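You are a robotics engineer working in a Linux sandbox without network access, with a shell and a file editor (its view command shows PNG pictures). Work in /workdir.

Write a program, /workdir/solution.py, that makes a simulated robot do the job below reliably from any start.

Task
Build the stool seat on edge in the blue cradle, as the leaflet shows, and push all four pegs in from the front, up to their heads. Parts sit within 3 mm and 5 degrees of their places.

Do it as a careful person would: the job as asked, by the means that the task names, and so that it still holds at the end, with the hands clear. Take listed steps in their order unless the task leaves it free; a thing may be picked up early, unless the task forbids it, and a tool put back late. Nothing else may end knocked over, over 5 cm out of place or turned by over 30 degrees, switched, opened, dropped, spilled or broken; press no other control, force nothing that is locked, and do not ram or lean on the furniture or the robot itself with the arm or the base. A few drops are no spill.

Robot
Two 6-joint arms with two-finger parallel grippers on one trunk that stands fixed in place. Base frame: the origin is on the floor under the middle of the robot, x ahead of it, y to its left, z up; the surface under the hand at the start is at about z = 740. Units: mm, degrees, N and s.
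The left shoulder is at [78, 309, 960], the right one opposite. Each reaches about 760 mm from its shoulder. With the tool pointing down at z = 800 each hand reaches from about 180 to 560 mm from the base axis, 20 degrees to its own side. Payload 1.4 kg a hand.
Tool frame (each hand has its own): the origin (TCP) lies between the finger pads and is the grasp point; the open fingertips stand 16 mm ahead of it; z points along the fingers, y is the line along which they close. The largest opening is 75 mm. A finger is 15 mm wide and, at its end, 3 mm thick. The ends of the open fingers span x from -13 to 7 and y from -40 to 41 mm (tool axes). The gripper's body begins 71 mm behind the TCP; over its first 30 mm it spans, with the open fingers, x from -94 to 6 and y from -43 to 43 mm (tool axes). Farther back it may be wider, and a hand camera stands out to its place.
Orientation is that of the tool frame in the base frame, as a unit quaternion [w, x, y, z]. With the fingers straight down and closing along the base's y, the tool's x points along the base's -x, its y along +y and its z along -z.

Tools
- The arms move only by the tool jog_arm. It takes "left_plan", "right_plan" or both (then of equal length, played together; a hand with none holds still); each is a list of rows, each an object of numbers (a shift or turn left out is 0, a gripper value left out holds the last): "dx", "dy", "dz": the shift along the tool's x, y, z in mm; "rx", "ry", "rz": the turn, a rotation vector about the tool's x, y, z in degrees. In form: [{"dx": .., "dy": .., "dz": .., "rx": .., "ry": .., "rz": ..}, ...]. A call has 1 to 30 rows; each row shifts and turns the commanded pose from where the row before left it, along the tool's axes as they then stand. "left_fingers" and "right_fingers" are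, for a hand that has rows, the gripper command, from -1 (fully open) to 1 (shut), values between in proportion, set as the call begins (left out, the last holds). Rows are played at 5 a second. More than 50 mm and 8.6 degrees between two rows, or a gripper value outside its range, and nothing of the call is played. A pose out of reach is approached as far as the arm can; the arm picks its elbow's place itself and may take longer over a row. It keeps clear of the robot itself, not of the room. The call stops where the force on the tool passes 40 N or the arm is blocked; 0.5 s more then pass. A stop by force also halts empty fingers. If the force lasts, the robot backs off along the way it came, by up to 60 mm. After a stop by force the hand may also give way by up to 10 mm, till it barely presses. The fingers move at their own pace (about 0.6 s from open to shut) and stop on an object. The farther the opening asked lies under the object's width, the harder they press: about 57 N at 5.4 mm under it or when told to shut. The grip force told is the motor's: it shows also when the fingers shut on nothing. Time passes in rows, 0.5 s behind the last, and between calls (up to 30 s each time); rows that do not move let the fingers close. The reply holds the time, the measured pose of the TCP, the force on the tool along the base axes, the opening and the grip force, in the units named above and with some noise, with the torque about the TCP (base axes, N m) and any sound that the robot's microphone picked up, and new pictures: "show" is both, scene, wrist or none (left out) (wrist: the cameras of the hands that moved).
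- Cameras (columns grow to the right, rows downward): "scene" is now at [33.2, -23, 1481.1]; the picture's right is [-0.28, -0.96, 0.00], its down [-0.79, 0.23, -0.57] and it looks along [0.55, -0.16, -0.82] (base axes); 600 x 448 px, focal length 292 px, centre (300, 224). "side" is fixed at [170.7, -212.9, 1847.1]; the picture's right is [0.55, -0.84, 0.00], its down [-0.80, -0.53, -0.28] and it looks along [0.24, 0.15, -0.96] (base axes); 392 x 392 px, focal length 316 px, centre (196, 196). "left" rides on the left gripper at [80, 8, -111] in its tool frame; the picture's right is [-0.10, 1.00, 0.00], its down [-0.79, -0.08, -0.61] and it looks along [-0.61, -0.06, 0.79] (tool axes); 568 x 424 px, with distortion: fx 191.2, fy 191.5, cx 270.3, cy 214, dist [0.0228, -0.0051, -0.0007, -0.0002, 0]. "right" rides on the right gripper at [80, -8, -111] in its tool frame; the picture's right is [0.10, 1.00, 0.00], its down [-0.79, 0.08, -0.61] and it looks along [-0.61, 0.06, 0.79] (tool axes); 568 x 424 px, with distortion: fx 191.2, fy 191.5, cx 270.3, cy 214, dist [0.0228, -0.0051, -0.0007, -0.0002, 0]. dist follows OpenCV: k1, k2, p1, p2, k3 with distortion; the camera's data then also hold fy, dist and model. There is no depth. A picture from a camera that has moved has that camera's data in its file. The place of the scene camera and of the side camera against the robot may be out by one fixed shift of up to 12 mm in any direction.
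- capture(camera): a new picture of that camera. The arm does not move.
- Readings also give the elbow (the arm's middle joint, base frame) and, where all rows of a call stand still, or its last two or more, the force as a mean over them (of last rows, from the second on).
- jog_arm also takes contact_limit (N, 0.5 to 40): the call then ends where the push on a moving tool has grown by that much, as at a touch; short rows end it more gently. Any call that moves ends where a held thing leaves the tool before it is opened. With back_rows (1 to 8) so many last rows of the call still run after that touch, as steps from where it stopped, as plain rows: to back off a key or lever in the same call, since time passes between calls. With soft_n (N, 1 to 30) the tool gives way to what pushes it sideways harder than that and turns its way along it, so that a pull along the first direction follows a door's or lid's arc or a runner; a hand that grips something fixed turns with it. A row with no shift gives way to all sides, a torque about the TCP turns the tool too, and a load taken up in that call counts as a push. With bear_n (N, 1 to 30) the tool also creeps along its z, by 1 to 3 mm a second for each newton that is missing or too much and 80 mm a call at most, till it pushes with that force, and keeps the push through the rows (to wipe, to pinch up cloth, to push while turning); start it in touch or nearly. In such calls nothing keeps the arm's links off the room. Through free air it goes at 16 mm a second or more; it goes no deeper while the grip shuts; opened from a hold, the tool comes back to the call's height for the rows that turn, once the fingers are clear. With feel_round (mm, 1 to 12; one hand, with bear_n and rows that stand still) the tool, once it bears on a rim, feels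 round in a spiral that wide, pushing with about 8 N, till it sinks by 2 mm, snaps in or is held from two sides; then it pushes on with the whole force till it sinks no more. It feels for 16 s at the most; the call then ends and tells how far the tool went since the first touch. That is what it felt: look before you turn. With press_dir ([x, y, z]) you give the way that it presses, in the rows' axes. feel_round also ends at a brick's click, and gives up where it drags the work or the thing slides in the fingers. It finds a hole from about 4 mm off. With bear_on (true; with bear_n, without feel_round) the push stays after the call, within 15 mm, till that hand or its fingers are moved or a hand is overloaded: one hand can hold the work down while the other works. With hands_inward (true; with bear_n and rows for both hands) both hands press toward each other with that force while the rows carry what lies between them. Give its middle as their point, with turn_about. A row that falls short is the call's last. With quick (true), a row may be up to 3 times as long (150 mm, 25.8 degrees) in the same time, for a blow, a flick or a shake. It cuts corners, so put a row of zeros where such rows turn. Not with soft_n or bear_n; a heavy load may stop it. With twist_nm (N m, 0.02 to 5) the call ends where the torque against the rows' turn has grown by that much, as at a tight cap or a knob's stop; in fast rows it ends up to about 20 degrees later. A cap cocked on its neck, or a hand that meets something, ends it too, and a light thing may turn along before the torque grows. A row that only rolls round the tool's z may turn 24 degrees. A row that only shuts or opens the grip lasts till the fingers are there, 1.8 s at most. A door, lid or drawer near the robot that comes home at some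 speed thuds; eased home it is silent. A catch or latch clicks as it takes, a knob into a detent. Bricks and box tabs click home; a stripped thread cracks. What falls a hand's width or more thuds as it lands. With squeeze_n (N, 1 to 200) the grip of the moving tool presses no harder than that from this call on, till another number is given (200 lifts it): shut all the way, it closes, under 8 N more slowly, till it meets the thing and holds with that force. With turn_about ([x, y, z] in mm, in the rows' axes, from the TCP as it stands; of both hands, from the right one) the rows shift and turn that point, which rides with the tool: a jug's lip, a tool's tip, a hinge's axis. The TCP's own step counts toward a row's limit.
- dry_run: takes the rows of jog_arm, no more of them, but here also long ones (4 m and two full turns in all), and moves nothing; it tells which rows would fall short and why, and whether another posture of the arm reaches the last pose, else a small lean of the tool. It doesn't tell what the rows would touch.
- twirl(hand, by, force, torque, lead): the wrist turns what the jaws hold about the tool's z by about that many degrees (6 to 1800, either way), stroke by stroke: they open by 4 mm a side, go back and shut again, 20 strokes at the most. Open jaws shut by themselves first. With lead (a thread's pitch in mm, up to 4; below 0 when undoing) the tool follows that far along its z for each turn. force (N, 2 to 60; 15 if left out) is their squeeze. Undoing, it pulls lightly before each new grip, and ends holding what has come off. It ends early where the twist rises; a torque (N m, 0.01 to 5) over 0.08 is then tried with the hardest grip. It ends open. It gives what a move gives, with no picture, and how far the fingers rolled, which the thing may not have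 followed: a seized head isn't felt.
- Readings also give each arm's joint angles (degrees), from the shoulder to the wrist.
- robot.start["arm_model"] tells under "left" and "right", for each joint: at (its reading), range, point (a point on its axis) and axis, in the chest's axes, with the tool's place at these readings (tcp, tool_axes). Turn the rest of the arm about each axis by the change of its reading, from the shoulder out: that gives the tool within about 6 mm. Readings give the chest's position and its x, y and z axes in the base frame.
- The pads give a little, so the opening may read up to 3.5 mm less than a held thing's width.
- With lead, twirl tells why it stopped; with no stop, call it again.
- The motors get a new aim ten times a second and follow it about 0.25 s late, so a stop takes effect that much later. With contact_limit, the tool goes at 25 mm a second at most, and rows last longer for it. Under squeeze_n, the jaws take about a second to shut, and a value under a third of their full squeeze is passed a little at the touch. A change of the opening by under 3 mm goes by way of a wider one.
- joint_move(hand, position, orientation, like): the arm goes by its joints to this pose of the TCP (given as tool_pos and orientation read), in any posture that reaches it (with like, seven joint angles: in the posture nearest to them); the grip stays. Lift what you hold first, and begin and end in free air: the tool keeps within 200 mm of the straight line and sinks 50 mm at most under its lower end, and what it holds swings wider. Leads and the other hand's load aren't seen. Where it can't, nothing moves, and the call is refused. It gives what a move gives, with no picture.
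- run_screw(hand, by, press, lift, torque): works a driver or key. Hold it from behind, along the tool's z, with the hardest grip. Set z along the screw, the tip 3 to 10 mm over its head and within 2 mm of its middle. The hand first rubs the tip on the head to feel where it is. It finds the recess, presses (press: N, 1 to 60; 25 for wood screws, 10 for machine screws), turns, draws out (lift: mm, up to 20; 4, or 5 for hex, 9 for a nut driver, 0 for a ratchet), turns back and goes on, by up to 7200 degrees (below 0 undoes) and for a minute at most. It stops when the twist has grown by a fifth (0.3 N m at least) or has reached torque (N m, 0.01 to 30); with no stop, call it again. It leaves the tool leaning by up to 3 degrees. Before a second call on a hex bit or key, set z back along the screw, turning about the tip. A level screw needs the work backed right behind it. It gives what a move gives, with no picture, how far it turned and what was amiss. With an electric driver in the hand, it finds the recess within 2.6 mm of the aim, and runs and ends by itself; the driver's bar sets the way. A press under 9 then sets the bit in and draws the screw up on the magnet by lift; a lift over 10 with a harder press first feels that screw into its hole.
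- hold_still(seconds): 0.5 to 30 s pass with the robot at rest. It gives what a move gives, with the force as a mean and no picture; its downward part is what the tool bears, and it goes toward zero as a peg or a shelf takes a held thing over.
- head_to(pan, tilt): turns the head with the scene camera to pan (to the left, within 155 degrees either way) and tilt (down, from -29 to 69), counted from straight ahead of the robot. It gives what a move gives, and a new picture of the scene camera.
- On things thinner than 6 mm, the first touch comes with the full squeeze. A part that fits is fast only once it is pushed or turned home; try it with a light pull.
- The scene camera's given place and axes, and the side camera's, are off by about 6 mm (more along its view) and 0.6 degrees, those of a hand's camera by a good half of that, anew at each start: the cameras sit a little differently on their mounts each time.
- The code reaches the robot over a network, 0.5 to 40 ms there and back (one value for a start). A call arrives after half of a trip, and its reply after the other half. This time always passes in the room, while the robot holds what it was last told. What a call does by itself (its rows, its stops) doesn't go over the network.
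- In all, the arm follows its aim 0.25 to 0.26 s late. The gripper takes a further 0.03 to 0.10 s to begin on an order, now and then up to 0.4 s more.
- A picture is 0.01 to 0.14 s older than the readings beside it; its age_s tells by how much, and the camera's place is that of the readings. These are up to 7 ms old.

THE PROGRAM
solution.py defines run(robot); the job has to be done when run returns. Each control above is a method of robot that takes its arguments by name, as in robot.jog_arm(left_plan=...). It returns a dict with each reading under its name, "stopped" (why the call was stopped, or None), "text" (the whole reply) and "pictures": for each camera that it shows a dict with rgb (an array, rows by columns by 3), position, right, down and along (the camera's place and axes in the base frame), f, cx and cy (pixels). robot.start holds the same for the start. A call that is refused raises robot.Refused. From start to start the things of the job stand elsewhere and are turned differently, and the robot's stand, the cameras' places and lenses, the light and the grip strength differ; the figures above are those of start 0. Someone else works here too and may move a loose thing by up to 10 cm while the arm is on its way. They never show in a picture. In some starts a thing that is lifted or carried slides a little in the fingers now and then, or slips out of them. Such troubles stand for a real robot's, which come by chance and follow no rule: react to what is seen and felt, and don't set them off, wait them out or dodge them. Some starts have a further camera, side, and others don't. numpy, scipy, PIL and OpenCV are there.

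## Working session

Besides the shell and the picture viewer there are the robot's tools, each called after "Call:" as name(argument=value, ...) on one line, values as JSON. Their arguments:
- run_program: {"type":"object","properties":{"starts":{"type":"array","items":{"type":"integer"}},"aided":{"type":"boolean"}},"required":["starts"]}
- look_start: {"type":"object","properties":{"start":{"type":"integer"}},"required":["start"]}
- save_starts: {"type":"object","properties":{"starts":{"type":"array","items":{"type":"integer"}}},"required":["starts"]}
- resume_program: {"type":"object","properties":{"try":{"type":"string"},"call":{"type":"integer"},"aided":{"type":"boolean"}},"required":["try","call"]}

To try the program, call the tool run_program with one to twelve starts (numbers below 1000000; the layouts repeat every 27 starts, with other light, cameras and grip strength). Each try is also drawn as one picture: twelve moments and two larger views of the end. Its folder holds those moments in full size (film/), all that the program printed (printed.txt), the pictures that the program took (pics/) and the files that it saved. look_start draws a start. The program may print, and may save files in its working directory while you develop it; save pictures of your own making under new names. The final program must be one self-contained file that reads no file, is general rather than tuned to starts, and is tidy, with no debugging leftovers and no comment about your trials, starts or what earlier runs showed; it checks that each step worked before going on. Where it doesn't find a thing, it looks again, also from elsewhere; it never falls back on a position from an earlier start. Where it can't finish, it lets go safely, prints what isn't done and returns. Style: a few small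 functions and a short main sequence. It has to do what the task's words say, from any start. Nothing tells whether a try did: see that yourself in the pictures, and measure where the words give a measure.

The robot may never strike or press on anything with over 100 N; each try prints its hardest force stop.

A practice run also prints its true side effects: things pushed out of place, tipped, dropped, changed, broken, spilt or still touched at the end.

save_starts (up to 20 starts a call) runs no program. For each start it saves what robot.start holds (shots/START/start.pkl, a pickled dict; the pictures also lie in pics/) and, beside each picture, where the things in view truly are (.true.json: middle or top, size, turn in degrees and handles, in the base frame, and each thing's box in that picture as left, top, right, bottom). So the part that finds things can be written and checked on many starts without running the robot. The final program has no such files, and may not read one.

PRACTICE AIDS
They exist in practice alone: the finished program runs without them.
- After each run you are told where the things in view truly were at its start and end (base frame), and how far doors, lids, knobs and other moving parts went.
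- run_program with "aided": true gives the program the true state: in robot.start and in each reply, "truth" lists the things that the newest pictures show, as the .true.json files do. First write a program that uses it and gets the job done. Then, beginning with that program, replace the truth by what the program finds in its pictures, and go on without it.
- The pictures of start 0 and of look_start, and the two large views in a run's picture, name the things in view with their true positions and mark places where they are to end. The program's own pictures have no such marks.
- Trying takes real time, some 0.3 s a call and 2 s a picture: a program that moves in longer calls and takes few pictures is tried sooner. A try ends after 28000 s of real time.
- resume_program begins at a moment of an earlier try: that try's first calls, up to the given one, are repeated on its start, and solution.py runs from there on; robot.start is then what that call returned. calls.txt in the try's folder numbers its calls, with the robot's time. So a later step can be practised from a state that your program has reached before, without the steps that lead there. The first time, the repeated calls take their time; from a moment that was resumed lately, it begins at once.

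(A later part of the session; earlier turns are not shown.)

```bash
cd /workdir && cat src/h_*.py src/i_*.py
```

```text
# ---------------------------------------------------------------- looking round

PARKED = np.array([-38, 4, 96, 78, 90, -30])


def park(bench, arm):
    """Folds an arm back beside the bench, where it is in the way of neither the other nor the head's sight."""
    if np.abs(arm.q - PARKED).max() > 12:
        arm.follow(Room(bench, arm).route(PARKED) if bench.cradle else np.linspace(arm.q, PARKED, 12)[1:])


def fit_mount(arm, picture):
    """Corrects the camera's place on the hand by where it sees the fingers."""
    view = View(picture)
    view.T = arm.mount
    fingers = Shape([], [((FINGER_OUTLINE + (0, arm.width / 2, 0)) * (1, s, 1), (1, 0, 0)) for s in SIDES], 1.5)
    fit = Fit(view, [(fingers, EYE)], arm.mount, spread(4, .3), guesses=400)
    if fit.quality > .55:
        arm.mount = inv(fit.move) @ arm.mount


def overview(bench):
    """Turns the head till it sees the cradle. Gives that view, set right by the cradle."""
    pan, tilt = bench.robot.start['head pan, tilt']
    for aside, lower in ((0, 0), (-20, 5), (20, -5), (-60, 0), (60, 0)):
        view = View(bench.robot.head_to(pan=pan + aside, tilt=min(tilt + lower, 68))['pictures']['scene'])
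        view.blockers = bench.hands()
        poses = candidates(view, CRADLE, EYE, [TABLE], lambda points: norm(points[:, :2], axis=1) < 900)[:3]
        fits = [(Fit(view, [(CRADLE, T), *((joint.shape, T @ joint.T) for joint in bench.built)], T, spread(6, 6, 8, .5, .5, 1.5)), T) for T in poses]
        best = least((-fit.quality, fit.move @ T) for fit, T in fits if fit.quality > .62)
        if best:
            x, y, _, _, _, yaw = untwist(best[1])
            if not bench.cradle or norm(untwist(inv(bench.cradle.T) @ shift(x, y, TABLE) @ turn(z=yaw)) * (1, 1, 1, 0, 0, 5)) > 20:
                bench.cradle = Part(CRADLE, shift(x, y, TABLE) @ turn(z=yaw))
            view.T = bench.cradle.T @ inv(best[1]) @ view.T
            return view
    raise Setback('the cradle is not to be seen')


def study_cradle(bench, arm):
    """Calibrates an arm by looking at the cradle from several sides."""
    for height, lean, heading, roll in ((210, 25, 1, 0), (130, 45, .3, 25), (150, 30, .8, -40), (100, 55, .7, 0)):
        towards = bench.cradle.T[:2, 3] - arm.pivots[0, :2]
        facing = shift(*bench.cradle.T[:3, 3]) @ turn(z=heading * np.degrees(np.arctan2(towards[1], towards[0])))
        T = next((T for back in (50, 90, 20, 130, 170, 210) for T in [facing @ leaning(back, height, lean) @ turn(z=roll)]
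                  if strain(Room(bench, arm, floor=60), T, [], OPEN) < 2), None)
        if T is not None:
            travel(bench, arm, T)
            bench.view(arm)
    if not arm.errors.any():
        raise Setback(f'the {arm.name} camera does not find the cradle')


def look_at(bench, arm, points, sight, distance):
    """Takes a hand's camera to where it sees the points, if there is such a place."""
    T = vantage(bench, arm, points, sight, distance)
    if T is not None:
        if arm.width < OPEN - 5:
            arm.fingers(OPEN)
        travel(bench, arm, T)
    return T is not None


def survey(bench):
    """Finds the loose parts anew: with the head, then with the hands' cameras, from further sides if need be."""
    for arm in bench.arms:
        park(bench, arm)
    views = [overview(bench)]
    take_stock(bench, views)
    for number, (arm, y) in enumerate(zip(bench.arms * 3, (230, -310, 100, -150, 380, -420))):
        if number > (1 if bench.setbacks < 2 else 3) and not any(map(bench.missing, SYMMETRIES)):
            break
        park(bench, bench.other(arm))
        if not arm.errors.any():
            study_cradle(bench, arm)
        points = apply(bench.cradle.T, [(x, y + aside, 25) for x in (-120, 0, 120) for aside in (-100, -30, 30, 100)])
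        if look_at(bench, arm, points, bench.cradle.T[:3, :3] @ (.35, RNG.normal() * .15 * (number > 1) + .2 * (y == 230), -1), 320):
            views.append(bench.view(arm))
        if number:
            take_stock(bench, views)
    bench.surveyed = True
    print('survey', len(views), *sorted(f"{'rsp'[[RAIL, SLAT, PEG].index(p.shape)]}{p.score:.2f}" for p in bench.loose))  #dbg


# ---------------------------------------------------------------- picking, handing over, laying down

def sight(bench, arm, part, sure=0):
    """Looks at a part that is to be picked."""
    view = bench.view(arm)
    found = bench.refit(view, part)
    log('sight', found, round(likeness(bench, view, part), 2), part.T[:3, 3], np.sqrt(np.diag(part.cov)))  #dbg
    if not found or (sure and likeness(bench, view, part) < sure):
        raise Setback('the part is not where it was')


def close_on(bench, arm, part, grasp, way):
    """Brings the open hand round a part, guided by its camera, and shuts it."""
    arm.fingers(gape(grasp))
    part.cov = part.cov + resting(part.shape) * np.diag((1, 1, .1, .3, .3, 1))
    for back, sure in ((90, .3), (40, 0)):
        T = stand_off(Room(bench, arm), part.T @ grasp.T, way, back, arm.width)
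        if T is None:
            raise Setback('the part cannot be reached')
        travel(bench, arm, T)
        sight(bench, arm, part, sure)
    arm.way_out = -55 * way
    for _ in range(3):
        arm.settle(part.T @ grasp.T, way)
        sight(bench, arm, part)
        miss = untwist(inv(part.T @ grasp.T) @ arm.T)
        log('miss', miss.round(1))  #dbg
        if norm(miss[:3] * (1, .6, 1)) < 2.7 and norm(miss[3:]) < 2:
            break
    arm.fingers(0)
    if not -5 < arm.width - grasp.width < 2.5:
        raise Setback(f'the fingers closed to {arm.width:.0f} mm, not on the part')
    arm.held, arm.grip, arm.grip_cov = part, between_pads(inv(arm.T) @ part.T), spread(1.5, .6, 1.5, 2.5, 1, 1)


def between_pads(grip):
    """A part's pose in the tool's axes once the pads have centred and squared it."""
    normal = grip[:3, np.argmax(np.abs(grip[1, :3]))]
    grip = turn(*np.degrees(np.cross(normal * np.sign(normal[1]), (0, 1, 0)))) @ grip
    return shift(y=-grip[1, 3]) @ grip


def track_load(bench, arm, view, doubt=0):
    """Corrects the pose of the part in a hand by a view; it may have slid in the fingers."""
    bodies = [(arm.held.shape, arm.T @ arm.grip)]
    fit, slid = (Fit(view, bodies, arm.T, arm.grip_cov + slip + doubt, bench.standing(), guesses=400)
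                 for slip in (spread(.4, .2, .4, .4, .7, .3), spread(8, 1, 8, 1.5, 7, 1.5)))
    if slid.weight > .7 * fit.weight and slid.quality > fit.quality + .06:
        fit = slid
    note(view, 'held' if fit is not slid else 'SLID', fit, [(arm.held.shape, fit.move @ arm.T @ arm.grip)], bench.standing())  #dbg
    if fit.found:
        arm.grip, arm.grip_cov = twist(fit.twist) @ arm.grip, fit.cov
    return fit.found


def pick(bench, arm, part, grasp, T):
    """Picks a part up; T is the one of its like poses that the grasp is meant for."""
    park(bench, bench.other(arm))
    part.T = T
    close_on(bench, arm, part, grasp, way_in(T, grasp, part.shape))
    bench.loose.remove(part)
    arm.way_out = 45 * UP
    arm.leave()
    track_load(bench, arm, bench.view(arm))
    log('picked', untwist(arm.grip @ grasp.T).round(1))  #dbg


def let_go(arm, way_out):
    arm.held, arm.way_out = None, way_out
    arm.fingers(arm.width + 11)
    arm.leave()


def hand_over(bench, giver, take, T, like):
    """Holds the part out at T; the other hand takes it, and the first one lets go."""
    part, taker = giver.held, bench.other(giver)
    park(bench, taker)
    travel(bench, giver, T @ inv(giver.grip))
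    track_load(bench, giver, bench.view(giver))
    part.T, part.cov, giver.held = giver.T @ giver.grip @ like, spread(3, 1.5), None
    bench.loose.append(part)
    try:
        close_on(bench, taker, part, take, (part.T @ take.T)[:3, 2])
    finally:
        bench.loose.remove(part)
        giver.held, giver.grip = part, inv(giver.T) @ part.T
    taker.way_out = None
    giver.held, giver.way_out = None, -50 * giver.T[:3, 2]
    giver.fingers(giver.width + 30)
    giver.leave()
    track_load(bench, taker, bench.view(taker))
    log('taken', untwist(taker.grip @ take.T).round(1))  #dbg
    park(bench, giver)


def lay_down(bench, arm, fitting):
    """Lays the held part on the bench, if possible so that it can be picked up in one of the fitting grasps."""
    part, room, options = arm.held, Room(bench, arm, floor=0, alone=True, slack=4), []
    things = Room(bench, arm, floor=-50)
    rests = [rest for _, shape, rest in RESTS if shape is part.shape]
    for _ in range(3000):
        place = shift(*RNG.uniform((-150, -330), (60, 330))) @ turn(z=RNG.uniform(0, 360)) @ rests[RNG.integers(len(rests))]
        x, y, _ = apply(place, part.shape.points).T
        bare = np.abs(y).max() < 135
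        T = bench.cradle.T @ shift(z=1 if bare else BOARD) @ place
        if x.min() < -175 or things.gap(with_radius(apply(T, part.shape.points[::5]), 0)) < 20:
            continue
        best = least((strain(room, T @ S @ inv(arm.grip), [45 * UP], arm.width + 12), T @ S)
                     for S in SYMMETRIES[part.shape] if (T @ S @ inv(arm.grip))[2, 2] < -.3)
        if best:
            again = [cost + fitting[hand][grasp] for hand in bench.arms
                     for grasp, (cost, _) in picks(bench, Part(part.shape, T), hand, fitting[hand]).items()]
            options.append((best[0] + 3 * (not bare) + min([20, *again]), best[1]))
        if len(options) > 40:
            break
    if not options:
        raise Setback('there is no room to lay the part down')
    T = least(options)[1]
    log('lay', least(options)[0], untwist(inv(bench.cradle.T) @ T))  #dbg
    park(bench, bench.other(arm))
    travel(bench, arm, shift(z=35) @ T @ inv(arm.grip))
    track_load(bench, arm, bench.view(arm))
    arm.way_out = 45 * UP
    arm.settle(T @ inv(arm.grip), -UP)
    part.T, part.cov = T, resting(part.shape)
    bench.loose.append(part)
    let_go(arm, 55 * UP)


def takings(shape, giver, taker, fitting):
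    """The grasps in which to take a part over: those that fit the joint, or else such that it can be handed back."""
    if shape is PEG:
        return {}
    return fitting[taker] or {grasp: grasp.cost + 3 for grasp in GRASPS[shape] if any(
        hands_apart(taker, grasp.T, gape(grasp), giver, S @ last.T, gape(last)) for last in fitting[giver] for S in SYMMETRIES[shape])}


def best_pick(bench, shape, fitting):
    """The arm, part, grasp and like pose to pick with: straight for the joint, else for a hand-over, else anyhow."""
    found = {(arm, part): picks(bench, part, arm, GRASPS[shape]) for arm in bench.arms for part in bench.loose if part.shape is shape}
    best = least((cost + fitting[arm][grasp], arm, part, grasp) for (arm, part), some in found.items()
                 for grasp, (cost, _) in some.items() if grasp in fitting[arm])
    if not best:
        plans = {(arm, part): meeting(bench, shape, arm, costs(some), takings(shape, arm, bench.other(arm), fitting)) for (arm, part), some in found.items()}
        best = least((plan[0], *key, plan[1]) for key, plan in plans.items() if plan)
    best = best or least((cost, *key, grasp) for key, some in found.items() for grasp, cost in costs(some).items())
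    if not best:
        raise Setback('no such part is within reach')
    log('pick', round(best[0], 1), best[1].name, best[2].T[:3, 3], untwist(best[3].T))  #dbg
    return *best[1:], found[best[1:3]][best[3]][1]


def fetch(bench, joint):
    """Gets a part into a hand so that it can be put into the joint. Gives that arm."""
    shape = joint.shape
    fitting = {arm: costs(placings(bench, joint, arm, GRASPS[shape])) for arm in bench.arms}
    for _ in range(5):
        if not bench.loads():
            if not bench.surveyed:
                survey(bench)
            pick(bench, *best_pick(bench, shape, fitting))
        arm = next(arm for arm in bench.arms if arm.held)
        held = Grasp(inv(arm.grip), arm.width, 0)
        placing = placings(bench, joint, arm, [held], slack=4)
        if placing:
            arm.grip = arm.grip @ inv(placing[held][1])
            return arm
        plan = meeting(bench, shape, arm, {held: 0}, takings(shape, arm, bench.other(arm), fitting))
        if plan:
            hand_over(bench, arm, *plan[2:])
        else:
            lay_down(bench, arm, fitting)
    raise Setback('the part could not be got into a fitting grasp')


# ---------------------------------------------------------------- putting in

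def watch(bench, joint, arm):
    """Takes a hand's camera to where it sees the joint well. Tells whether there is such a place."""
    seat = bench.seat(joint)
    points = np.vstack([joint.tips - back * joint.axis for back in (24, 40, 60)])
    if joint.shape is PEG:
        side = np.sign(apply(inv(seat), arm.pivots[0])[1])
        return look_at(bench, arm, apply(seat, points), seat[:3, :3] @ (.6, -side, -.4), 160)
    return look_at(bench, arm, apply(seat, points - (13, 0, 0)), seat[:3, :3] @ (1, 0, .15 if joint is TOP else -.6), 190)


def view_work(bench, joint, arm):
    """A new view from a hand's camera, and how the parts that a joint goes into have moved in it from their rest."""
    bench.sway = EYE
    view = bench.view(arm, steady=TOP not in joint.hosts)
    if not joint.hosts:
        return view, EYE
    A = adjoint(inv(arm.T) @ bench.seat(BOTTOM))
    play = spread(.7, .7, .2, .1, 2.5 if TOP in joint.hosts else .5, .3)
    fit = bench.fit(view, joint.hosts, arm.T, arm.doubt() + A @ play @ A.T)
    if not fit.found:
        raise Setback('the work is not to be seen in its place')
    return view, fit.move


def observe(bench, joint, arm, eyes):
    """Looks at the held part and at what it is to go into; gives how far it has to go, and how far it is off."""
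    looks, seen = [view_work(bench, joint, eye) for eye in eyes], False
    bench.sway = looks[0][1]
    for eye, (view, sway) in zip(eyes, looks):
        view.T = bench.sway @ inv(sway) @ view.T
        seen |= track_load(bench, arm, view, (eye is not arm) * arm.doubt())
        log('    ', eye.name[0], untwist(inv(bench.seat(joint)) @ arm.T @ arm.grip).round(1), np.round(bench.offset(joint, arm.T @ arm.grip), 1), 'sway', untwist(inv(bench.cradle.T @ joint.T) @ sway @ bench.cradle.T @ joint.T).round(1))  #dbg
    if not seen:
        raise Setback('the part is not to be seen in the hand')
    return bench.offset(joint, arm.T @ arm.grip)


def short_of(bench, joint, arm, togo):
    """The pose of the tool that leaves its part so far short of the seat."""
    return bench.seat(joint) @ shift(*-togo * joint.axis) @ inv(arm.grip)


def line_up(bench, joint, arm, eyes):
    """Brings the held part's leading end to rest right before its opening."""
    observe(bench, joint, arm, eyes)
    for attempt in range(7):
        arm.settle(short_of(bench, joint, arm, joint.depth + (7 if attempt == 0 else 4)), bench.way(joint))
        togo, aside = observe(bench, joint, arm, eyes)
        if aside < 1.1 + attempt / 10:
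            break
    return togo


def push_in(bench, joint, arm, eyes, togo):
    """Pushes the held part in, step by step, till it is home or goes no further."""
    stalls = 0
    for _ in range(14):
        arm.follow(arm.line(short_of(bench, joint, arm, max(togo - 7, -2)), 2.5), free=False)
        if stalls:
            arm.shove(2.5 * stalls * bench.way(joint))
        before, togo = togo, observe(bench, joint, arm, eyes)[0]
        stalls = stalls + 1 if before - togo < 1.5 else 0
        log('  push', round(togo, 1), stalls, bench.robot.last[arm.name + '_ft_force'], truth_near(bench, joint))  #dbg
        if togo < HOME or stalls > (0 if togo < 10 else 3):
            break
    return togo


def gauge(bench, joint, eye):
    """Measures how far the part in a joint still has to go. Tells whether it was seen there."""
    togo = bench.built.pop(joint)
    try:
        view, bench.sway = view_work(bench, joint, eye)
        seat, along = bench.seat(joint), np.r_[joint.axis, 0, 0, 0]
        fits = [(Fit(view, [(joint.shape, T)], T, spread(.7, 1.2) + 25 * np.outer(along, along), bench.standing()), T)
                for T in (seat, seat @ shift(*-max(togo, 8) * joint.axis))]
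        fit, T = max(fits, key=lambda option: option[0].quality)
        note(view, 'gauge', fit, [(joint.shape, fit.move @ T)], bench.standing())  #dbg
        if fit.found:
            togo = bench.offset(joint, fit.move @ T)[0]
        log('  gauge', eye.name, round(fit.quality, 2), round(fit.weight), round(togo, 1), untwist(inv(seat) @ fit.move @ T).round(1), truth_near(bench, joint))  #dbg
        return fit.found
    finally:
        bench.built[joint], bench.sway = togo, EYE


def insert(bench, joint):
    """Fetches a part, lines it up, pushes it into the joint and lets go."""
    arm = fetch(bench, joint)
    other = bench.other(arm)
    park(bench, other)
    travel(bench, arm, short_of(bench, joint, arm, joint.depth + 25))
    eyes = [arm]
    if (joint is TOP or joint in PEGS) and watch(bench, joint, other):
        eyes = [other] if joint is TOP else [arm, other]
    arm.way_out = -45 * bench.way(joint)
    togo = push_in(bench, joint, arm, eyes, line_up(bench, joint, arm, eyes))
    if togo > (joint.depth - 1.5 if joint in SLATS else joint.depth - 10):
        raise Setback('the part did not go in')
    bench.built[joint] = max(togo, 2 * HOME)
    let_go(arm, -60 * arm.T[:3, 2] if joint in SLATS else -50 * bench.way(joint))
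    gauge(bench, joint, eyes[-1])


def prodding(bench, joint):
    """The arm and the tool's pose that set the shut fingertips on the part's back, when it is home."""
    back = {PEG: (-22.5, 0, 0), SLAT: (0, 0, 109), RAIL: (0, RNG.choice(SIDES) * PITCH / 2, 15)}[joint.shape]
    corner = shift(12 if joint.shape is PEG else -7, 0, -16)
    poses = [(abs(heading) / 20 + abs(lean - 55) / 10, bench.seat(joint) @ shift(*back) @ turn(z=heading) @ leaning(0, 0, lean) @ corner)
             for heading in (0, -20, 20) for lean in (55, 48, 62)]
    rooms = [Room(bench, arm, floor=0, but=[joint], alone=True) for arm in bench.arms]
    best = least((cost + strain(room, T, [-45 * bench.way(joint)], 0) + norm((room.arm.T - T)[:3, 3]) / 200, room.arm, T)
                 for room in rooms for cost, T in poses)
    if not best:
        raise Setback('no hand reaches the part')
    return best[1:]


def press_home(bench, joint):
    """Presses a part that stands proud home with the fingertips, while the other hand watches."""
    arm, T = prodding(bench, joint)
    eye, way = bench.other(arm), bench.way(joint)
    park(bench, eye)
    arm.fingers(0)
    travel(bench, arm, shift(*-(bench.built[joint] + 25) * way) @ T)
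    bench.view(arm)
    eye = eye if watch(bench, joint, eye) else arm
    if not gauge(bench, joint, eye):
        del bench.built[joint]
        raise Setback('the part is not in its joint')
    for beyond in (4, 9, 16):
        if bench.built[joint] < HOME:
            return
        arm.way_out = -(25 + beyond) * way
        arm.settle(shift(*-(bench.built[joint] + 5) * way) @ T, way)
        arm.follow(arm.line(shift(*beyond * way) @ T, 2), free=False)
        arm.leave()
        gauge(bench, joint, eye)
    if bench.built[joint] > HOME:
        raise Setback('the part does not go home')


# ---------------------------------------------------------------- the job

PATIENCE = 12  # setbacks


def back_off(bench):
    """After a setback: notes what the hands still hold and takes them clear."""
    bench.sway, bench.surveyed = EYE, False
    for arm in bench.arms:
        with contextlib.suppress(Setback):
            if arm.held:
                arm.fingers(0)
        if arm.width < EMPTY:
            arm.held = None
        with contextlib.suppress(Setback):
            if not arm.held and arm.way_out is not None:
                arm.fingers(arm.width + 20)
            arm.leave()


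def unfinished(bench):
    return [joint for joint in JOINTS if bench.built.get(joint, np.inf) > HOME]


def build(bench):
    """Works through the joints in their order, and goes on after setbacks."""
    while unfinished(bench) and bench.setbacks < PATIENCE:
        joint = unfinished(bench)[0]
        try:
            if not bench.cradle:
                survey(bench)
            log('##', joint.name, bench.built.get(joint))  #dbg
            snap(bench)  #dbg
            (press_home if joint in bench.built else insert)(bench, joint)
            print(joint.name[:1] + joint.name.split()[-2][:1] + joint.name.split()[1][:1], f'{bench.built[joint]:.1f}', end='; ')  #dbg
        except (Setback, bench.robot.Refused) as why:
            print(f'{joint.name}: {why}')
            log('!!', traceback.format_exc()[-900:])  #dbg
            bench.setbacks += 1
            back_off(bench)


def finish(bench):
    """Lays down what is still held, takes the hands clear and tells what isn't done."""
    for arm in bench.arms:
        with contextlib.suppress(Setback, bench.robot.Refused):
            if arm.held:
                lay_down(bench, arm, dict.fromkeys(bench.arms, {}))
    for arm in bench.arms:
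        with contextlib.suppress(Setback, bench.robot.Refused):
            park(bench, arm)
    left = ', '.join(joint.name for joint in unfinished(bench))
    print(f'Not done: {left}.' if left else 'The seat is built and all four pegs are home.')


def run(robot):
    bench = Bench(robot)
    for arm in bench.arms:
        fit_mount(arm, robot.start['pictures'][arm.name])
    build(bench)
    finish(bench)
```

```bash
cd /workdir && cat dev/dbg.py dev/build.py dev/replay.py dev/x1.py; cat tmp/sub.py tmp/lg.sh tmp/sn.py
```

```text
import sys,pickle,os,time,atexit,traceback
np.set_printoptions(suppress=True,precision=2,linewidth=200)
DBG=dict(n=0,log=[],verbose=True)
def note(view,what,fit,bodies,others):
    if what=='part' and sys._getframe(3).f_code.co_name=='sightings': return
    if not hasattr(view,'im'):
        DBG['n']+=1;view.n=DBG['n'];view.lines=0
        view.im=(255*cv2.resize(view.image[...,::-1],None,fx=2.5,fy=2.5,interpolation=cv2.INTER_CUBIC).clip(0,1)**.85).astype(np.uint8)
    nm={id(s):n for n,s in dict(RAIL=RAIL,SLAT=SLAT,PEG=PEG,CRADLE=CRADLE,SOCKET=SOCKET,PALM=PALM,F0=FINGERS[0],F1=FINGERS[1]).items()};enc=lambda B:[(nm.get(id(s)),T) for s,T in B]
    a=getattr(view,'arm',None)
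    rec=dict(n=view.n,what=what,T=view.T,focal=view.focal,centre=view.centre,dist=view.distortion,bodies=enc(bodies),others=enc(others),blockers=enc(view.blockers),q=fit.quality,w=fit.weight,twist=fit.twist,cov=fit.cov)
    if view.lines==0: rec['jpg']=cv2.imencode('.png',view.raw)[1]
    if a: rec.update(arm=a.name,reading=a.reading,side=a.side,aim=a.aim,mount=a.mount,load=a.held is not None)
    rec['truth']=DBG.get('truth')
    pickle.dump(rec,open('views.pkl','ab'))
    if what=='near': bodies=bodies[:0] or bodies
    col=dict(fixed=(0,255,0),part=(255,0,255),held=(255,0,0)).get(what,(0,0,255))
    for u in outline(view,bodies,others)[1]: cv2.circle(view.im,tuple(np.round(((u+.5)*2.5-.5)*16).astype(int)),12,col,-1,cv2.LINE_AA,4)
    t=f'{what} q{fit.quality:.2f} w{fit.weight:.0f} {fit.twist.round(1)}'
    cv2.putText(view.im,f'{view.n} '+t,(8,view.im.shape[0]-12-24*view.lines),0,.7,col,2);view.lines+=1
    os.makedirs('ov',exist_ok=True);cv2.imwrite(f'ov/{view.n:03d}.jpg',view.im,[1,90])
    open('fits.txt','a').write(f'{view.n} {t}\n')
def jlog(a,path,run,free):
    e=a.q-path[-1];J=a.chain(a.q)[2]
    pickle.dump(dict(arm=a.name,q=a.q,lead=a.aim-a.reading,side=a.side,run=run,free=free,e=e,n=len(path),last=path[-1]-path[-2] if len(path)>1 else 0*e,load=a.held is not None,J=J,T=a.T,f=a.robot.last[a.name+'_ft_force'],m=a.robot.last[a.name+'_torque']),open('joints.pkl','ab'))
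    open('fits.txt','a').write(f'     {a.name[0]} e={e.round(2)} side={a.side.astype(int)} run={run.round(1)} -> {(a.T[:3,:3]@(J@e)[:3]).round(1)}\n')
class Spy:
    def __init__(s,r): s.r=r;s.start=r.start;s.Refused=r.Refused;s.n=0;s.last=r.start
    def __getattr__(s,k):
        f=getattr(s.r,k)
        def g(**a):
            o=f(**a);s.n+=1;s.last=o;DBG['truth']=[(t['name'],t['centre'],t['yaw'],t['tilt']) for t in o.get('truth') or []]
            open('fits.txt','a').write(f'  call {s.n} {k} t={o.get("t")} {o.get("stopped") or ""} {[x for x in o if "sound" in x or "reach" in x or "hear" in x]} w={o.get("left_width")},{o.get("right_width")} {[o[x] for x in o if "sound" in x] or ""}\n')
            return o
        return g
def log(*a): print(*a,file=open('fits.txt','a'))
def snap(bench):
    r=bench.robot
    for o in [bench]+bench.arms: o.robot=None
    names={id(j):i for i,j in enumerate(JOINTS)};sh={id(s):n for n,s in dict(RAIL=RAIL,SLAT=SLAT,PEG=PEG,CRADLE=CRADLE,SOCKET=SOCKET).items()}
    class P(pickle.Pickler):
        def persistent_id(s,o): return ('J',names[id(o)]) if id(o) in names else ('S',sh[id(o)]) if id(o) in sh else ('C',o.__name__) if o is Bench or o is Arm or o is Part else None
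    P(open(f'snap_{r.n}.pkl','wb')).dump(bench)
    for o in [bench]+bench.arms: o.robot=r
    log('SNAP call',r.n)
def unsnap(f,robot):
    class U(pickle.Unpickler):
        def persistent_load(s,k): return JOINTS[k[1]] if k[0]=='J' else globals()[k[1]]
    b=U(open(f,'rb')).load()
    for o in [b]+b.arms: o.robot=robot
    return b
def truth_near(b,j):
    C=b.cradle.T;out=[]
    for n,c,yaw,tilt in DBG.get('truth') or []:
        k=n.split()[-1];l=apply(inv(C),c)
        if any(dict(rail=RAIL,slat=SLAT,peg=PEG).get(k) is x.shape and norm(l-x.T[:3,3])<45 for x in [j]+j.hosts[:1]): out.append(f'{k}{l.round().astype(int)}{tilt}')
    return ' '.join(out)

plain_run=run
def run(robot): plain_run(Spy(robot))
PATIENCE=4
import glob,sys
src=''.join(open(f).read() for f in sorted(glob.glob('/workdir/src/[a-y]_*.py')))
if len(sys.argv)>1 and sys.argv[1]=='final':
    src=''.join(l for l in src.splitlines(True) if not l.rstrip().endswith('#dbg'))
    open('/workdir/solution.py','w').write(src)
else:
    open('/workdir/dev/lib.py','w').write(src)
    open('/workdir/solution.py','w').write(src+''.join('\n'+open('/workdir/dev/'+f+'.py').read() for f in sys.argv[1:]))
import sys,pickle,time; sys.path[:0]=['/workdir/dev','/workdir/tmp']
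import lib
from lib import *
from mont import mont
np.set_printoptions(suppress=True,precision=2,linewidth=200)
SH=dict(RAIL=RAIL,SLAT=SLAT,PEG=PEG,CRADLE=CRADLE,SOCKET=SOCKET,PALM=PALM,F0=FINGERS[0],F1=FINGERS[1])
def loadall(f):
    out=[];h=open(f,'rb')
    while True:
        try: out.append(pickle.load(h))
        except EOFError: return out
def records(run,want=lambda r:True):
    raw={};out=[]
    for r in loadall(f'/workdir/runs/{run}/views.pkl'):
        if 'jpg' in r: raw[r['n']]=r['jpg']
        if not want(r): continue
        T=r['T'];v=View(dict(rgb=cv2.imdecode(raw[r['n']],1),position=T[:3,3],right=T[:3,0],down=T[:3,1],along=T[:3,2],f=r['focal'][0],fy=r['focal'][1],cx=r['centre'][0],cy=r['centre'][1],dist=r['dist']))
        r['names']=[n for n,T in r['bodies']];r['run']=run
        for k in('bodies','others','blockers'): r[k]=[(SH[n],T) for n,T in r[k] if n]
        v.blockers=r['blockers'];r['view']=v;out.append(r)
    return out
def draw(v,bodies,others=(),s=3,im=None,col=(0,255,0),crop=None):
    if im is None: im=(255*cv2.resize(v.image[...,::-1],None,fx=s,fy=s,interpolation=cv2.INTER_CUBIC).clip(0,1)**.85).astype(np.uint8)
    px=outline(v,bodies,others)[1]
    for u in px: cv2.circle(im,tuple(np.round(((u+.5)*s-.5)*16).astype(int)),12,col,-1,cv2.LINE_AA,4)
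    if crop:
        c=np.clip((px.mean(0)*s).astype(int),crop,np.array(im.shape[1::-1])-crop);im=im[c[1]-crop:c[1]+crop,c[0]-crop:c[0]+crop]
    return im
def run(robot):
    b=unsnap('/workdir/runs/022_start0/snap_24.pkl',Spy(robot))
    for a in b.arms:
        park(b,a)
        q0=a.q
        for k in range(14):
            a.follow(np.linspace(a.q,q0+RNG.choice(SIDES,6)*RNG.uniform(1,5,6),5)[1:])
def sub(f,a,b,c=1):
    f='/workdir/src/'+[x for x in __import__('os').listdir('/workdir/src') if x.startswith(f)][0] if len(f)==1 else f
    s=open(f).read();assert a in s,(f,a);open(f,'w').write(s.replace(a,b,c))
#!/bin/bash
# lg.sh RUN [from-pattern] [n]  : condensed log
grep -v "^  call\|^     [lr] e=\|^[0-9]* part\|^    [ ~(a-z].*[a-z(]*(.*)$\|^ *File\|^ *[~^]*$\|^SNAP\|Traceback" /workdir/runs/$1/fits.txt | awk -v p="$2" '$0~p{f=1} f' | awk '/^[0-9]+ (fixed|near|held|SLID|gauge) /{ if($1!=n){printf "%s%s",(n?"\n":""),$1;n=$1}; printf " %s%s/%s",substr($2,1,1),substr($3,2),substr($4,2); next} {gsub(/  +/," ");printf " |%s",$0}' | cut -c1-${4:-230} | head -${3:-60}; echo
import sys,glob;sys.path[:0]=['/workdir/dev','/workdir/tmp']
from lib import *
exec(open('/workdir/dev/dbg.py').read())
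def load(run,n): return unsnap(f'/workdir/runs/{run}/snap_{n}.pkl',None)
def show(b):
    print(' cradle',untwist(b.cradle.T).round(1),[f"{'rsp'[[RAIL,SLAT,PEG].index(p.shape)]}{p.score:.2f}{p.T[:3,3].round().astype(int)}{'U' if p.T[2,2]>.9 else ''}" for p in b.loose],'sock',[p.T[:2,3].round().astype(int).tolist() for p in b.sockets])
if __name__=='__main__':
    for n in sorted(int(f.split('_')[-1][:-4]) for f in glob.glob(f'/workdir/runs/{sys.argv[1]}/snap*')):
        if len(sys.argv)<3 or n>=int(sys.argv[2]): print(n,end='');show(load(sys.argv[1],n))
```

```bash
cd /workdir && ls runs | tail -20; ls runs/024_start1 | head -40; cat runs/024_start1/printed.txt; cat runs/024_start6/printed.txt; tail -30 runs/024_start1/calls.txt
```

```text
021_start10
021_start13
021_start15
021_start19
021_start2
021_start21
021_start22
021_start4
021_start7
022_start0
023_start0
024_start0
024_start1
024_start15
024_start2
024_start20
024_start4
024_start6
024_start9
025_start9
calls.txt
film
film.png
fits.txt
joints.pkl
ov
pics
printed.txt
snap_107.pkl
snap_139.pkl
snap_145.pkl
snap_177.pkl
snap_196.pkl
snap_216.pkl
snap_23.pkl
snap_233.pkl
snap_239.pkl
snap_300.pkl
snap_66.pkl
solution.py
views.pkl
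survey 3 p0.39 p0.41 p0.48 p0.59 r0.64 r0.65 s0.54 s0.54 s0.60
bbr -0.7; mms -0.1; rrs 2.1; rrs 1.3; left slat: the part did not go in
left slat: the part did not go in
lls 1.7; left slat: the part does not go home
lls 1.3; survey 6 p0.47 p0.48 p0.64 p0.67 r0.76
ttr 0.2; right peg of the bottom rail: the part is not where it was
Not done: right peg of the bottom rail, left peg of the bottom rail, right peg of the top rail, left peg of the top rail.
survey 3 p0.47 p0.47 p0.55 p0.76 r0.64 r0.73 s0.56 s0.57 s0.57
bbr -0.3; mms -0.4; rrs 1.4; left slat: the part did not go in
lls 1.9; left slat: the part does not go home
lls 0.9; survey 5 p0.40 p0.44 p0.55 p0.72 r0.61
ttr -0.1; right peg of the bottom rail: the part is not where it was
survey 6 p0.43 p0.48
right peg of the bottom rail: the part is not where it was
Not done: right peg of the bottom rail, left peg of the bottom rail, right peg of the top rail, left peg of the top rail.
278 604.3 s jog_arm
279 605.0 s jog_arm
280 607.9 s jog_arm
281 608.7 s jog_arm
282 611.5 s jog_arm
283 612.3 s jog_arm
284 615.2 s jog_arm
285 615.9 s jog_arm
286 618.7 s jog_arm
287 619.4 s jog_arm
288 622.5 s jog_arm
289 623.2 s jog_arm
290 625.1 s jog_arm
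291 625.8 s jog_arm
292 627.9 s jog_arm
293 628.6 s jog_arm
294 630.4 s jog_arm
295 631.2 s jog_arm
296 632.9 s jog_arm
297 633.7 s jog_arm
298 635.4 s jog_arm
299 638.4 s jog_arm
300 639.1 s jog_arm
301 644.4 s jog_arm
302 645.9 s jog_arm
303 650.7 s jog_arm
304 651.5 s jog_arm
305 653.4 s jog_arm
306 654.1 s jog_arm
307 658.9 s jog_arm
```

View /workdir/start0/pics/000_scene.png

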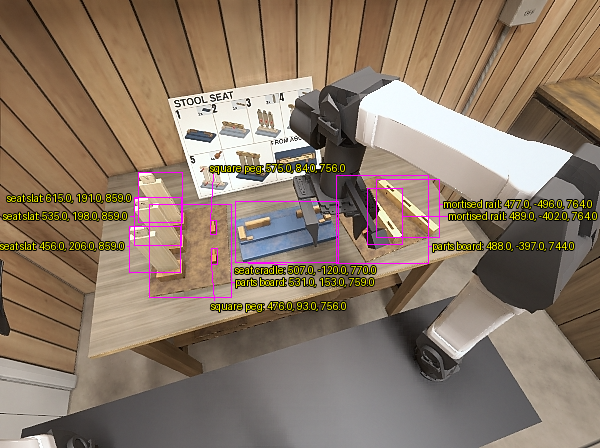

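View /workdir/runs/024_start1/film.png

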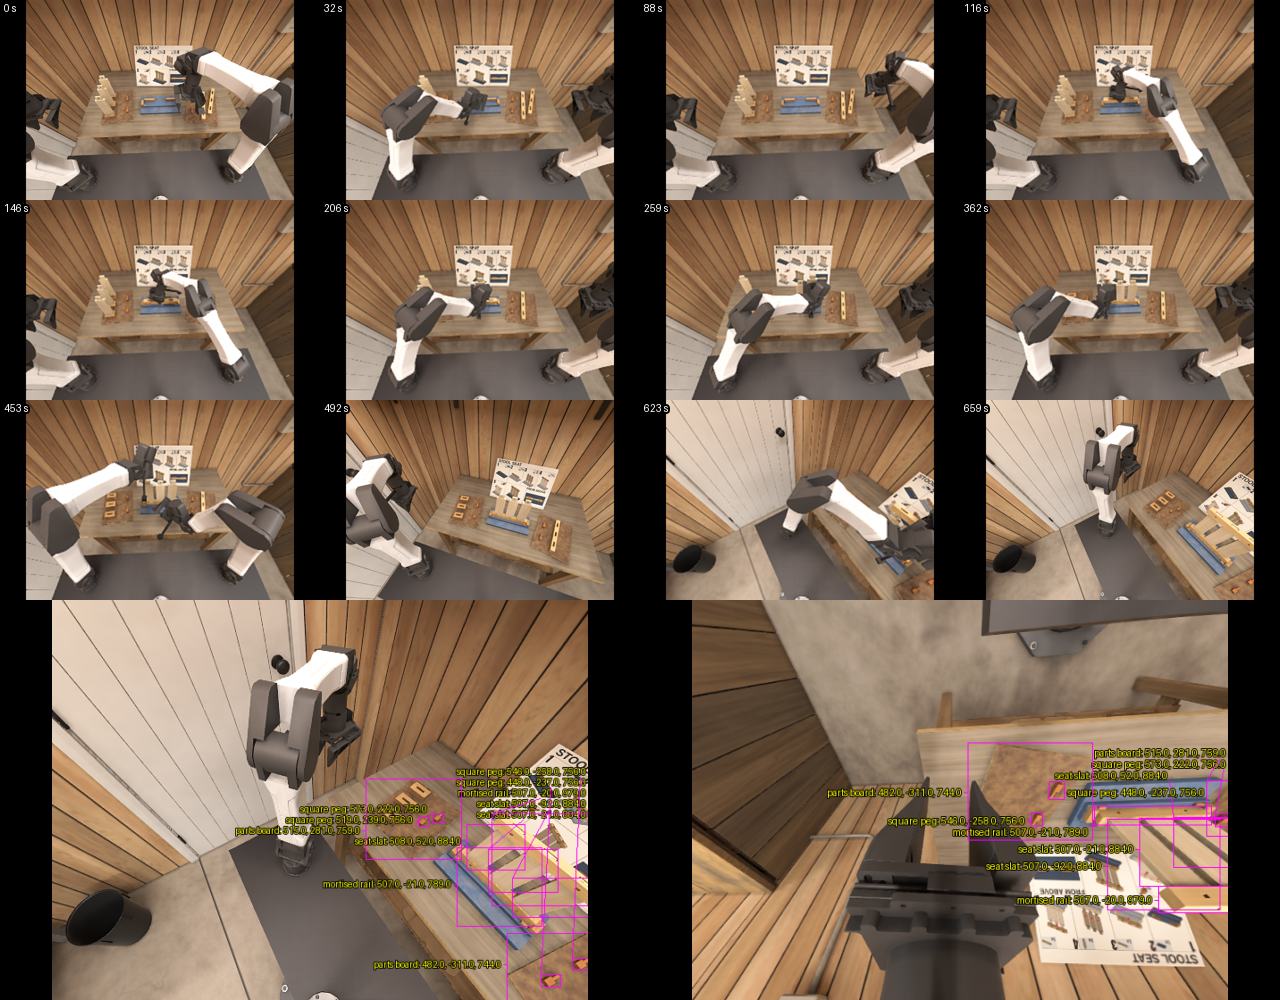

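```bash
cd /workdir && tmp/lg.sh 024_start1 "## right slat" 60 260
```

```text
 |## right slat None |pick 0.8 left [523.6 321.1 861.59] [ -8. 0. -23. 0. 112. 0.]47 f0.50/156 |sight True 0.73 [525.55 323.08 861.19] [1.48 0.08 0.21 0.07 0.34 0.86]
48 f0.73/43 |sight True 0.55 [525.7 323.16 860.72] [1. 0.08 0.25 0.07 0.28 0.56]
49 f0.00/0 |sight True 0.29 [524.81 321.98 860.33] [0.78 0.06 0.31 0.07 0.26 0.58] |miss [-3. 1.1 1.4 0.5 -1. -0.3]
50 f0.00/0 |sight True 0.32 [521.15 320.85 862.03] [0.77 0.06 0.29 0.07 0.25 0.59] |miss [-0.7 0.7 3.6 0.1 -0.4 -0. ]
51 f0.83/9 |sight True 0.25 [517.1 319.63 863.4 ] [0.77 0.07 0.29 0.08 0.27 0.6 ] |miss [-0.1 1. 3.9 -0.3 -0.1 -0.3]
52 f0.00/0 S0.67/199 |picked [-1.8 -0.6 8.2 -0.5 1. 0.4]
53 f0.60/419 n0.75/144 h0.72/201 | l [-2.3 7.8 50.1 1.2 -0.1 0.7] [50.4 10.1] sway [-0.4 -0.1 0. -0.1 -0.3 0.2]
54 f0.60/617 n0.72/299 h0.71/201 | l [ 1. 0.3 35.8 -0.3 0.3 -0.2] [35.8 0.5] sway [-1.4 -0.7 0.4 -0. -0.7 0.1]
55 f0.67/526 n0.77/302 h0.72/186 | l [-1.3 0.3 28.4 0.2 -0.2 -0.5] [28.4 1. ] sway [-0.8 -0.5 0.3 -0. -0.4 0. ] | push 28.4 0 [0.8, -0.4, 3.2] slat[-18 -70 172]2 rail[-13 2 49]0
56 f0.64/527 n0.75/299 h0.73/184 | l [-0.5 -0.5 26.9 0.2 -0.4 -0.3] [26.9 0.3] sway [-1.3 -0.1 0.2 -0. -0.8 -0. ] | push 26.9 1 [-7.0, 7.9, 2.1] slat[-18 -70 170]2 rail[-13 2 49]0
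57 f0.66/526 n0.77/301 h0.75/183 | l [-2.3 -1. 26.6 0.5 -1.3 0.3] [26.8 0.3] sway [-0.5 -0.3 0.1 0. -0.3 0.1] | push 26.8 2 [-6.1, 7.4, 3.5] slat[-19 -71 170]2 rail[-13 2 49]0
58 f0.66/714 n0.76/418 h0.72/135 | l [ 1.3 1.4 0.2 -0.6 1.8 -0. ] [0.4 2.1] sway [-0.3 -0.2 0. -0. -0.2 -0. ] | push 0.4 0 [-2.0, 0.9, -2.2] slat[-15 -68 144]1 rail[-14 3 49]0
59 f0.67/799 n0.78/358 g0.69/168 | gauge left 0.69 168 2.1 [ 0.1 0.6 2.1 -0.1 0.6 -0.6] slat[-15 -69 144]0 rail[-14 3 49]0 |## right slat 2.13041697954948
60 f0.56/387
61 f0.66/824 n0.69/262 g0.69/138 | gauge right 0.69 138 1.3 [ 0.6 0.4 1.1 -0.5 -0.2 -0.3] slat[-15 -69 144]0 rail[-14 3 49]0 |## left slat None |pick 0.8 left [599.81 328.64 861.35] [ -8. 0. -23. 0. 112. 0.]
62 f0.74/25 |sight True 0.69 [606.86 332.51 858.63] [1.54 0.1 0.32 0.08 0.39 1.16]
63 f0.00/0 |sight True 0.48 [606.41 333.36 858.41] [1.04 0.08 0.47 0.07 0.32 0.74]
64 f0.00/0 |sight True 0.32 [604.82 333.64 858.57] [0.81 0.07 1.09 0.07 0.26 0.84] |miss [-1.9 0.1 1.2 -0.1 -1. -0.3]
65 f0.00/0 h0.69/210 |picked [ 2.2 -0.3 -0.1 -1. 2.1 0.2]
66 f0.55/713 n0.82/121 h0.71/218 | l [-3. 0.4 50.8 1. 0.5 0.8] [51.1 4.1] sway [ 0.2 -0. 0.4 0.2 -0.5 -0.6]
67 f0.57/692 n0.67/203 h0.71/219 | l [-1.4 -1.2 32.5 0.3 0.2 -0.2] [32.6 1.9] sway [-0.6 0.6 0.2 0.1 -0.3 -0.1]
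68 f0.59/696 n0.67/186 h0.72/221 | l [-1.5 0.9 31.9 0.2 0.1 0.4] [32. 1.8] sway [-0.4 0.4 0.2 0.1 -0.4 -0.2]
69 f0.59/685 n0.68/187 h0.69/222 | l [ 0.7 0.2 30.6 0.1 0.3 -0. ] [30.6 0.4] sway [-0.6 0.3 0.2 0.1 -0.4 -0.1]
70 f0.58/700 n0.67/191 h0.70/219 | l [ 1.4 0.2 29.8 -0.4 -1. 0.7] [30. 3.6] sway [-0.6 0.2 0.1 0. -0.3 -0.1] | push 30.0 1 [0.6, -0.4, 3.1] slat[-14 75 173]3 rail[-14 3 49]0
71 f0.59/682 n0.69/185 h0.70/218 | l [ 0.7 -0.5 29.7 -0.2 -1.4 0.8] [29.8 3.6] sway [-0.5 0.5 0.1 0. -0.2 -0.1] | push 29.8 2 [-0.3, 1.3, 5.5] slat[-14 75 173]3 rail[-14 3 49]0
72 f0.60/706 n0.70/203 h0.72/219 | l [ 1.8 0.2 29.8 -0.6 -1.4 0.6] [30. 4.7] sway [-0.5 0.3 0.1 0. -0.3 -0.1] | push 30.0 3 [-1.1, -0.3, 3.9] slat[-13 75 173]3 rail[-14 3 49]0
73 f0.55/716 n0.68/204 h0.71/208 | l [ 3.6 1. 29.7 -1. -1.1 0.4] [30. 5.8] sway [-0.7 0.2 0.1 0. -0.4 -0. ] | push 30.0 4 [-1.1, -1.4, 4.1] slat[-12 76 173]3 rail[-14 3 49]0 |<run_path>.Setback: the part did not go in |## left slat None
74 f0.58/681 n0.82/94 h0.75/215 | l [-2.4 1.5 53.2 0.6 0.7 0.7] [53.4 4. ] sway [ 0.4 -0.1 0.2 0.1 -0.4 -0.6]
75 f0.59/721 n0.69/201 h0.74/204 | l [-0.3 0.7 32.9 -0.1 0.2 -0.1] [32.9 0.8] sway [-1. 0.4 0.2 0.1 -0.7 -0.1]
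76 f0.55/674 n0.68/189 h0.79/186 | l [-0.7 0.9 27.6 -0. 0.3 0.2] [27.6 1.3] sway [-1.1 0.3 0.2 0. -0.6 0. ] | push 27.6 0 [-0.7, 2.0, 4.3] slat[-17 76 171]2 rail[-14 3 49]0
77 f0.59/659 n0.66/200 h0.76/191 | l [-3.4 -0. 27.5 0.3 -1.3 0.5] [27.6 1. ] sway [-0.1 0.2 0.1 0.1 -0. -0.1] | push 27.6 1 [-2.0, 1.8, 7.2] slat[-17 75 171]2 rail[-14 3 49]0
78 f0.55/671 n0.70/189 h0.77/186 | l [-0.4 0.2 27.4 0.1 0.3 0.7] [27.4 1.2] sway [-0.2 0.1 0.1 0. -0. 0. ] | push 27.4 2 [-9.0, 3.1, 4.2] slat[-15 75 170]1 rail[-14 3 49]0
79 f0.60/673 n0.65/199 h0.76/185 | l [-1.9 0.6 27.5 -0.3 -0.5 0.5] [27.6 1. ] sway [ 0.2 0.1 0.1 0.1 0.2 -0.1] | push 27.6 3 [-6.6, 1.5, 6.3] slat[-15 75 171]1 rail[-14 3 49]0
80 f0.53/667 n0.72/186 h0.72/187 | l [ 2.2 -0.4 27.5 0. 1.4 0.2] [27.5 0.6] sway [ 0.2 0.2 -0.1 -0. 0. -0.1] | push 27.5 4 [-7.8, 3.5, 4.7] slat[-12 74 171]1 rail[-14 3 49]0 |<run_path>.Setback: the part did not go in |## left slat None
81 f0.62/568 n0.67/13 h0.73/206 | l [-0.6 -0.5 56. 0.7 0.3 -0.2] [56.2 1.2] sway [ 0.2 -0. 0. 0. -0. -0.1]
82 f0.57/709 n0.73/201 h0.72/207 | l [ 0.6 0.7 34.3 -0.5 0.6 0.2] [34.4 0.6] sway [-1.1 0.6 0.3 0.1 -0.6 -0. ]
83 f0.57/659 n0.68/209 h0.74/187 | l [-1.9 0.4 27.9 0.1 -0.4 0.3] [28. 1.3] sway [ 0. 0.6 0. 0. 0. -0.1] | push 28.0 0 [0.3, 0.6, 4.1] slat[-15 75 171]1 rail[-14 3 49]0
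84 f0.56/652 n0.70/206 h0.75/188 | l [-1.1 0.2 27.4 0.2 -0.6 0.1] [27.4 0.5] sway [ 0.7 0.2 -0.1 -0. 0.5 -0.1] | push 27.4 1 [-10.6, 5.1, 7.2] slat[-14 75 171]1 rail[-14 3 49]0
85 f0.56/662 n0.69/206 h0.69/180 | l [ 0.8 -0.5 27.3 -0.1 0.4 0.2] [27.3 0.6] sway [ 0.8 0.3 -0.1 -0. 0.5 -0.1] | push 27.3 2 [-10.4, 4.6, 7.3] slat[-12 74 171]1 rail[-14 3 49]0
86 f0.53/648 n0.69/204 h0.71/201 | l [ 0.5 0.2 27.2 -0.5 0.1 -0.2] [27.4 0.7] sway [ 0.9 0.3 -0.2 -0. 0.5 -0.2] | push 27.4 3 [-2.6, -0.9, 6.1] slat[-11 74 171]1 rail[-14 2 49]0
87 f0.60/639 n0.73/200 h0.72/184 | l [-0.8 -0.4 26.9 -0. -0.2 0.8] [26.9 0.6] sway [ 0.3 0.9 -0. 0. 0.3 -0.1] | push 26.9 4 [-3.8, 3.2, 4.9] slat[-13 74 170]0 rail[-14 2 49]0
88 f0.59/767 n0.64/320 g0.74/192 | gauge left 0.74 192 1.7 [-0.1 0.4 1.6 0.3 0.9 0.7] slat[-13 75 144]0 rail[-14 2 49]0 |## left slat 1.6773514061417814
89 f0.53/620
90 f0.78/524 n0.73/91 g0.71/81 | gauge right 0.71 81 1.8 [-0.4 1.2 1.7 -0.5 0.5 0.5] slat[-13 75 144]0 rail[-14 2 49]0
91 f0.78/513 n0.72/87 g0.68/80 | gauge right 0.68 80 1.8 [-0.4 1.3 1.6 -0.7 0.4 0.3] slat[-13 75 144]0 rail[-14 2 49]0
92 f0.77/502 n0.68/83 g0.67/80 | gauge right 0.67 80 1.8 [-0.2 1.3 1.6 -0.6 0.2 0.3] slat[-13 75 144]0 rail[-14 2 49]0
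93 f0.70/494 n0.71/82 g0.68/77 | gauge right 0.68 77 2.0 [ 0.6 -0.7 1.9 0.4 0.8 -0.8] slat[-13 74 144]0 rail[-14 2 49]0 |<run_path>.Setback: the part does not go home |## left slat 2.0014172545104856
94 f0.51/611
95 f0.62/817 n0.75/248 g0.84/90 | gauge right 0.84 90 1.3 [-0.1 0.1 1.2 -0. 0.6 -0.4] slat[-13 74 144]0 rail[-14 2 49]0 |## top rail None
96 f0.50/709
97 f0.56/905
98 f0.66/615
99 f0.67/625
100 f0.60/86 |pick 1.9 right [ 497.9 -318.18 764.19] [ 0. 0. 4.2 -98.86 98.86 44.01]
101 f0.60/307 |sight True 0.38 [ 498.51 -318.91 765.07] [0.91 0.22 0.78 0.83 0.26 0.06]
102 f0.54/205 |sight True 0.34 [ 497.51 -318.97 765.46] [0.76 0.12 0.37 0.18 0.08 0.05]
103 f0.51/162 |sight True 0.11 [ 497.36 -319.23 765.87] [0.75 0.25 0.15 0.11 0.06 0.12] |miss [ 0.1 -0.5 0.4 -0. 0.1 -0.1]
104 f0.54/275 h0.70/121 |picked [-0.2 -0.1 -0.5 0.1 -0.1 -0. ]
105 f0.70/520 n0.72/519 S0.69/236 | l [-6.1 0.2 49.4 -0.6 -1.3 1.6] [50.4 8.2] sway [ 0.7 0.1 0. -0. 0.5 0.1]
106 f0.65/521 n0.72/521 S0.75/200 | l [ 2. -0.8 28.6 0.2 2.7 -1.1] [28.8 3.1] sway [-0.2 0.2 -0. -0. 0.2 -0.1]
```

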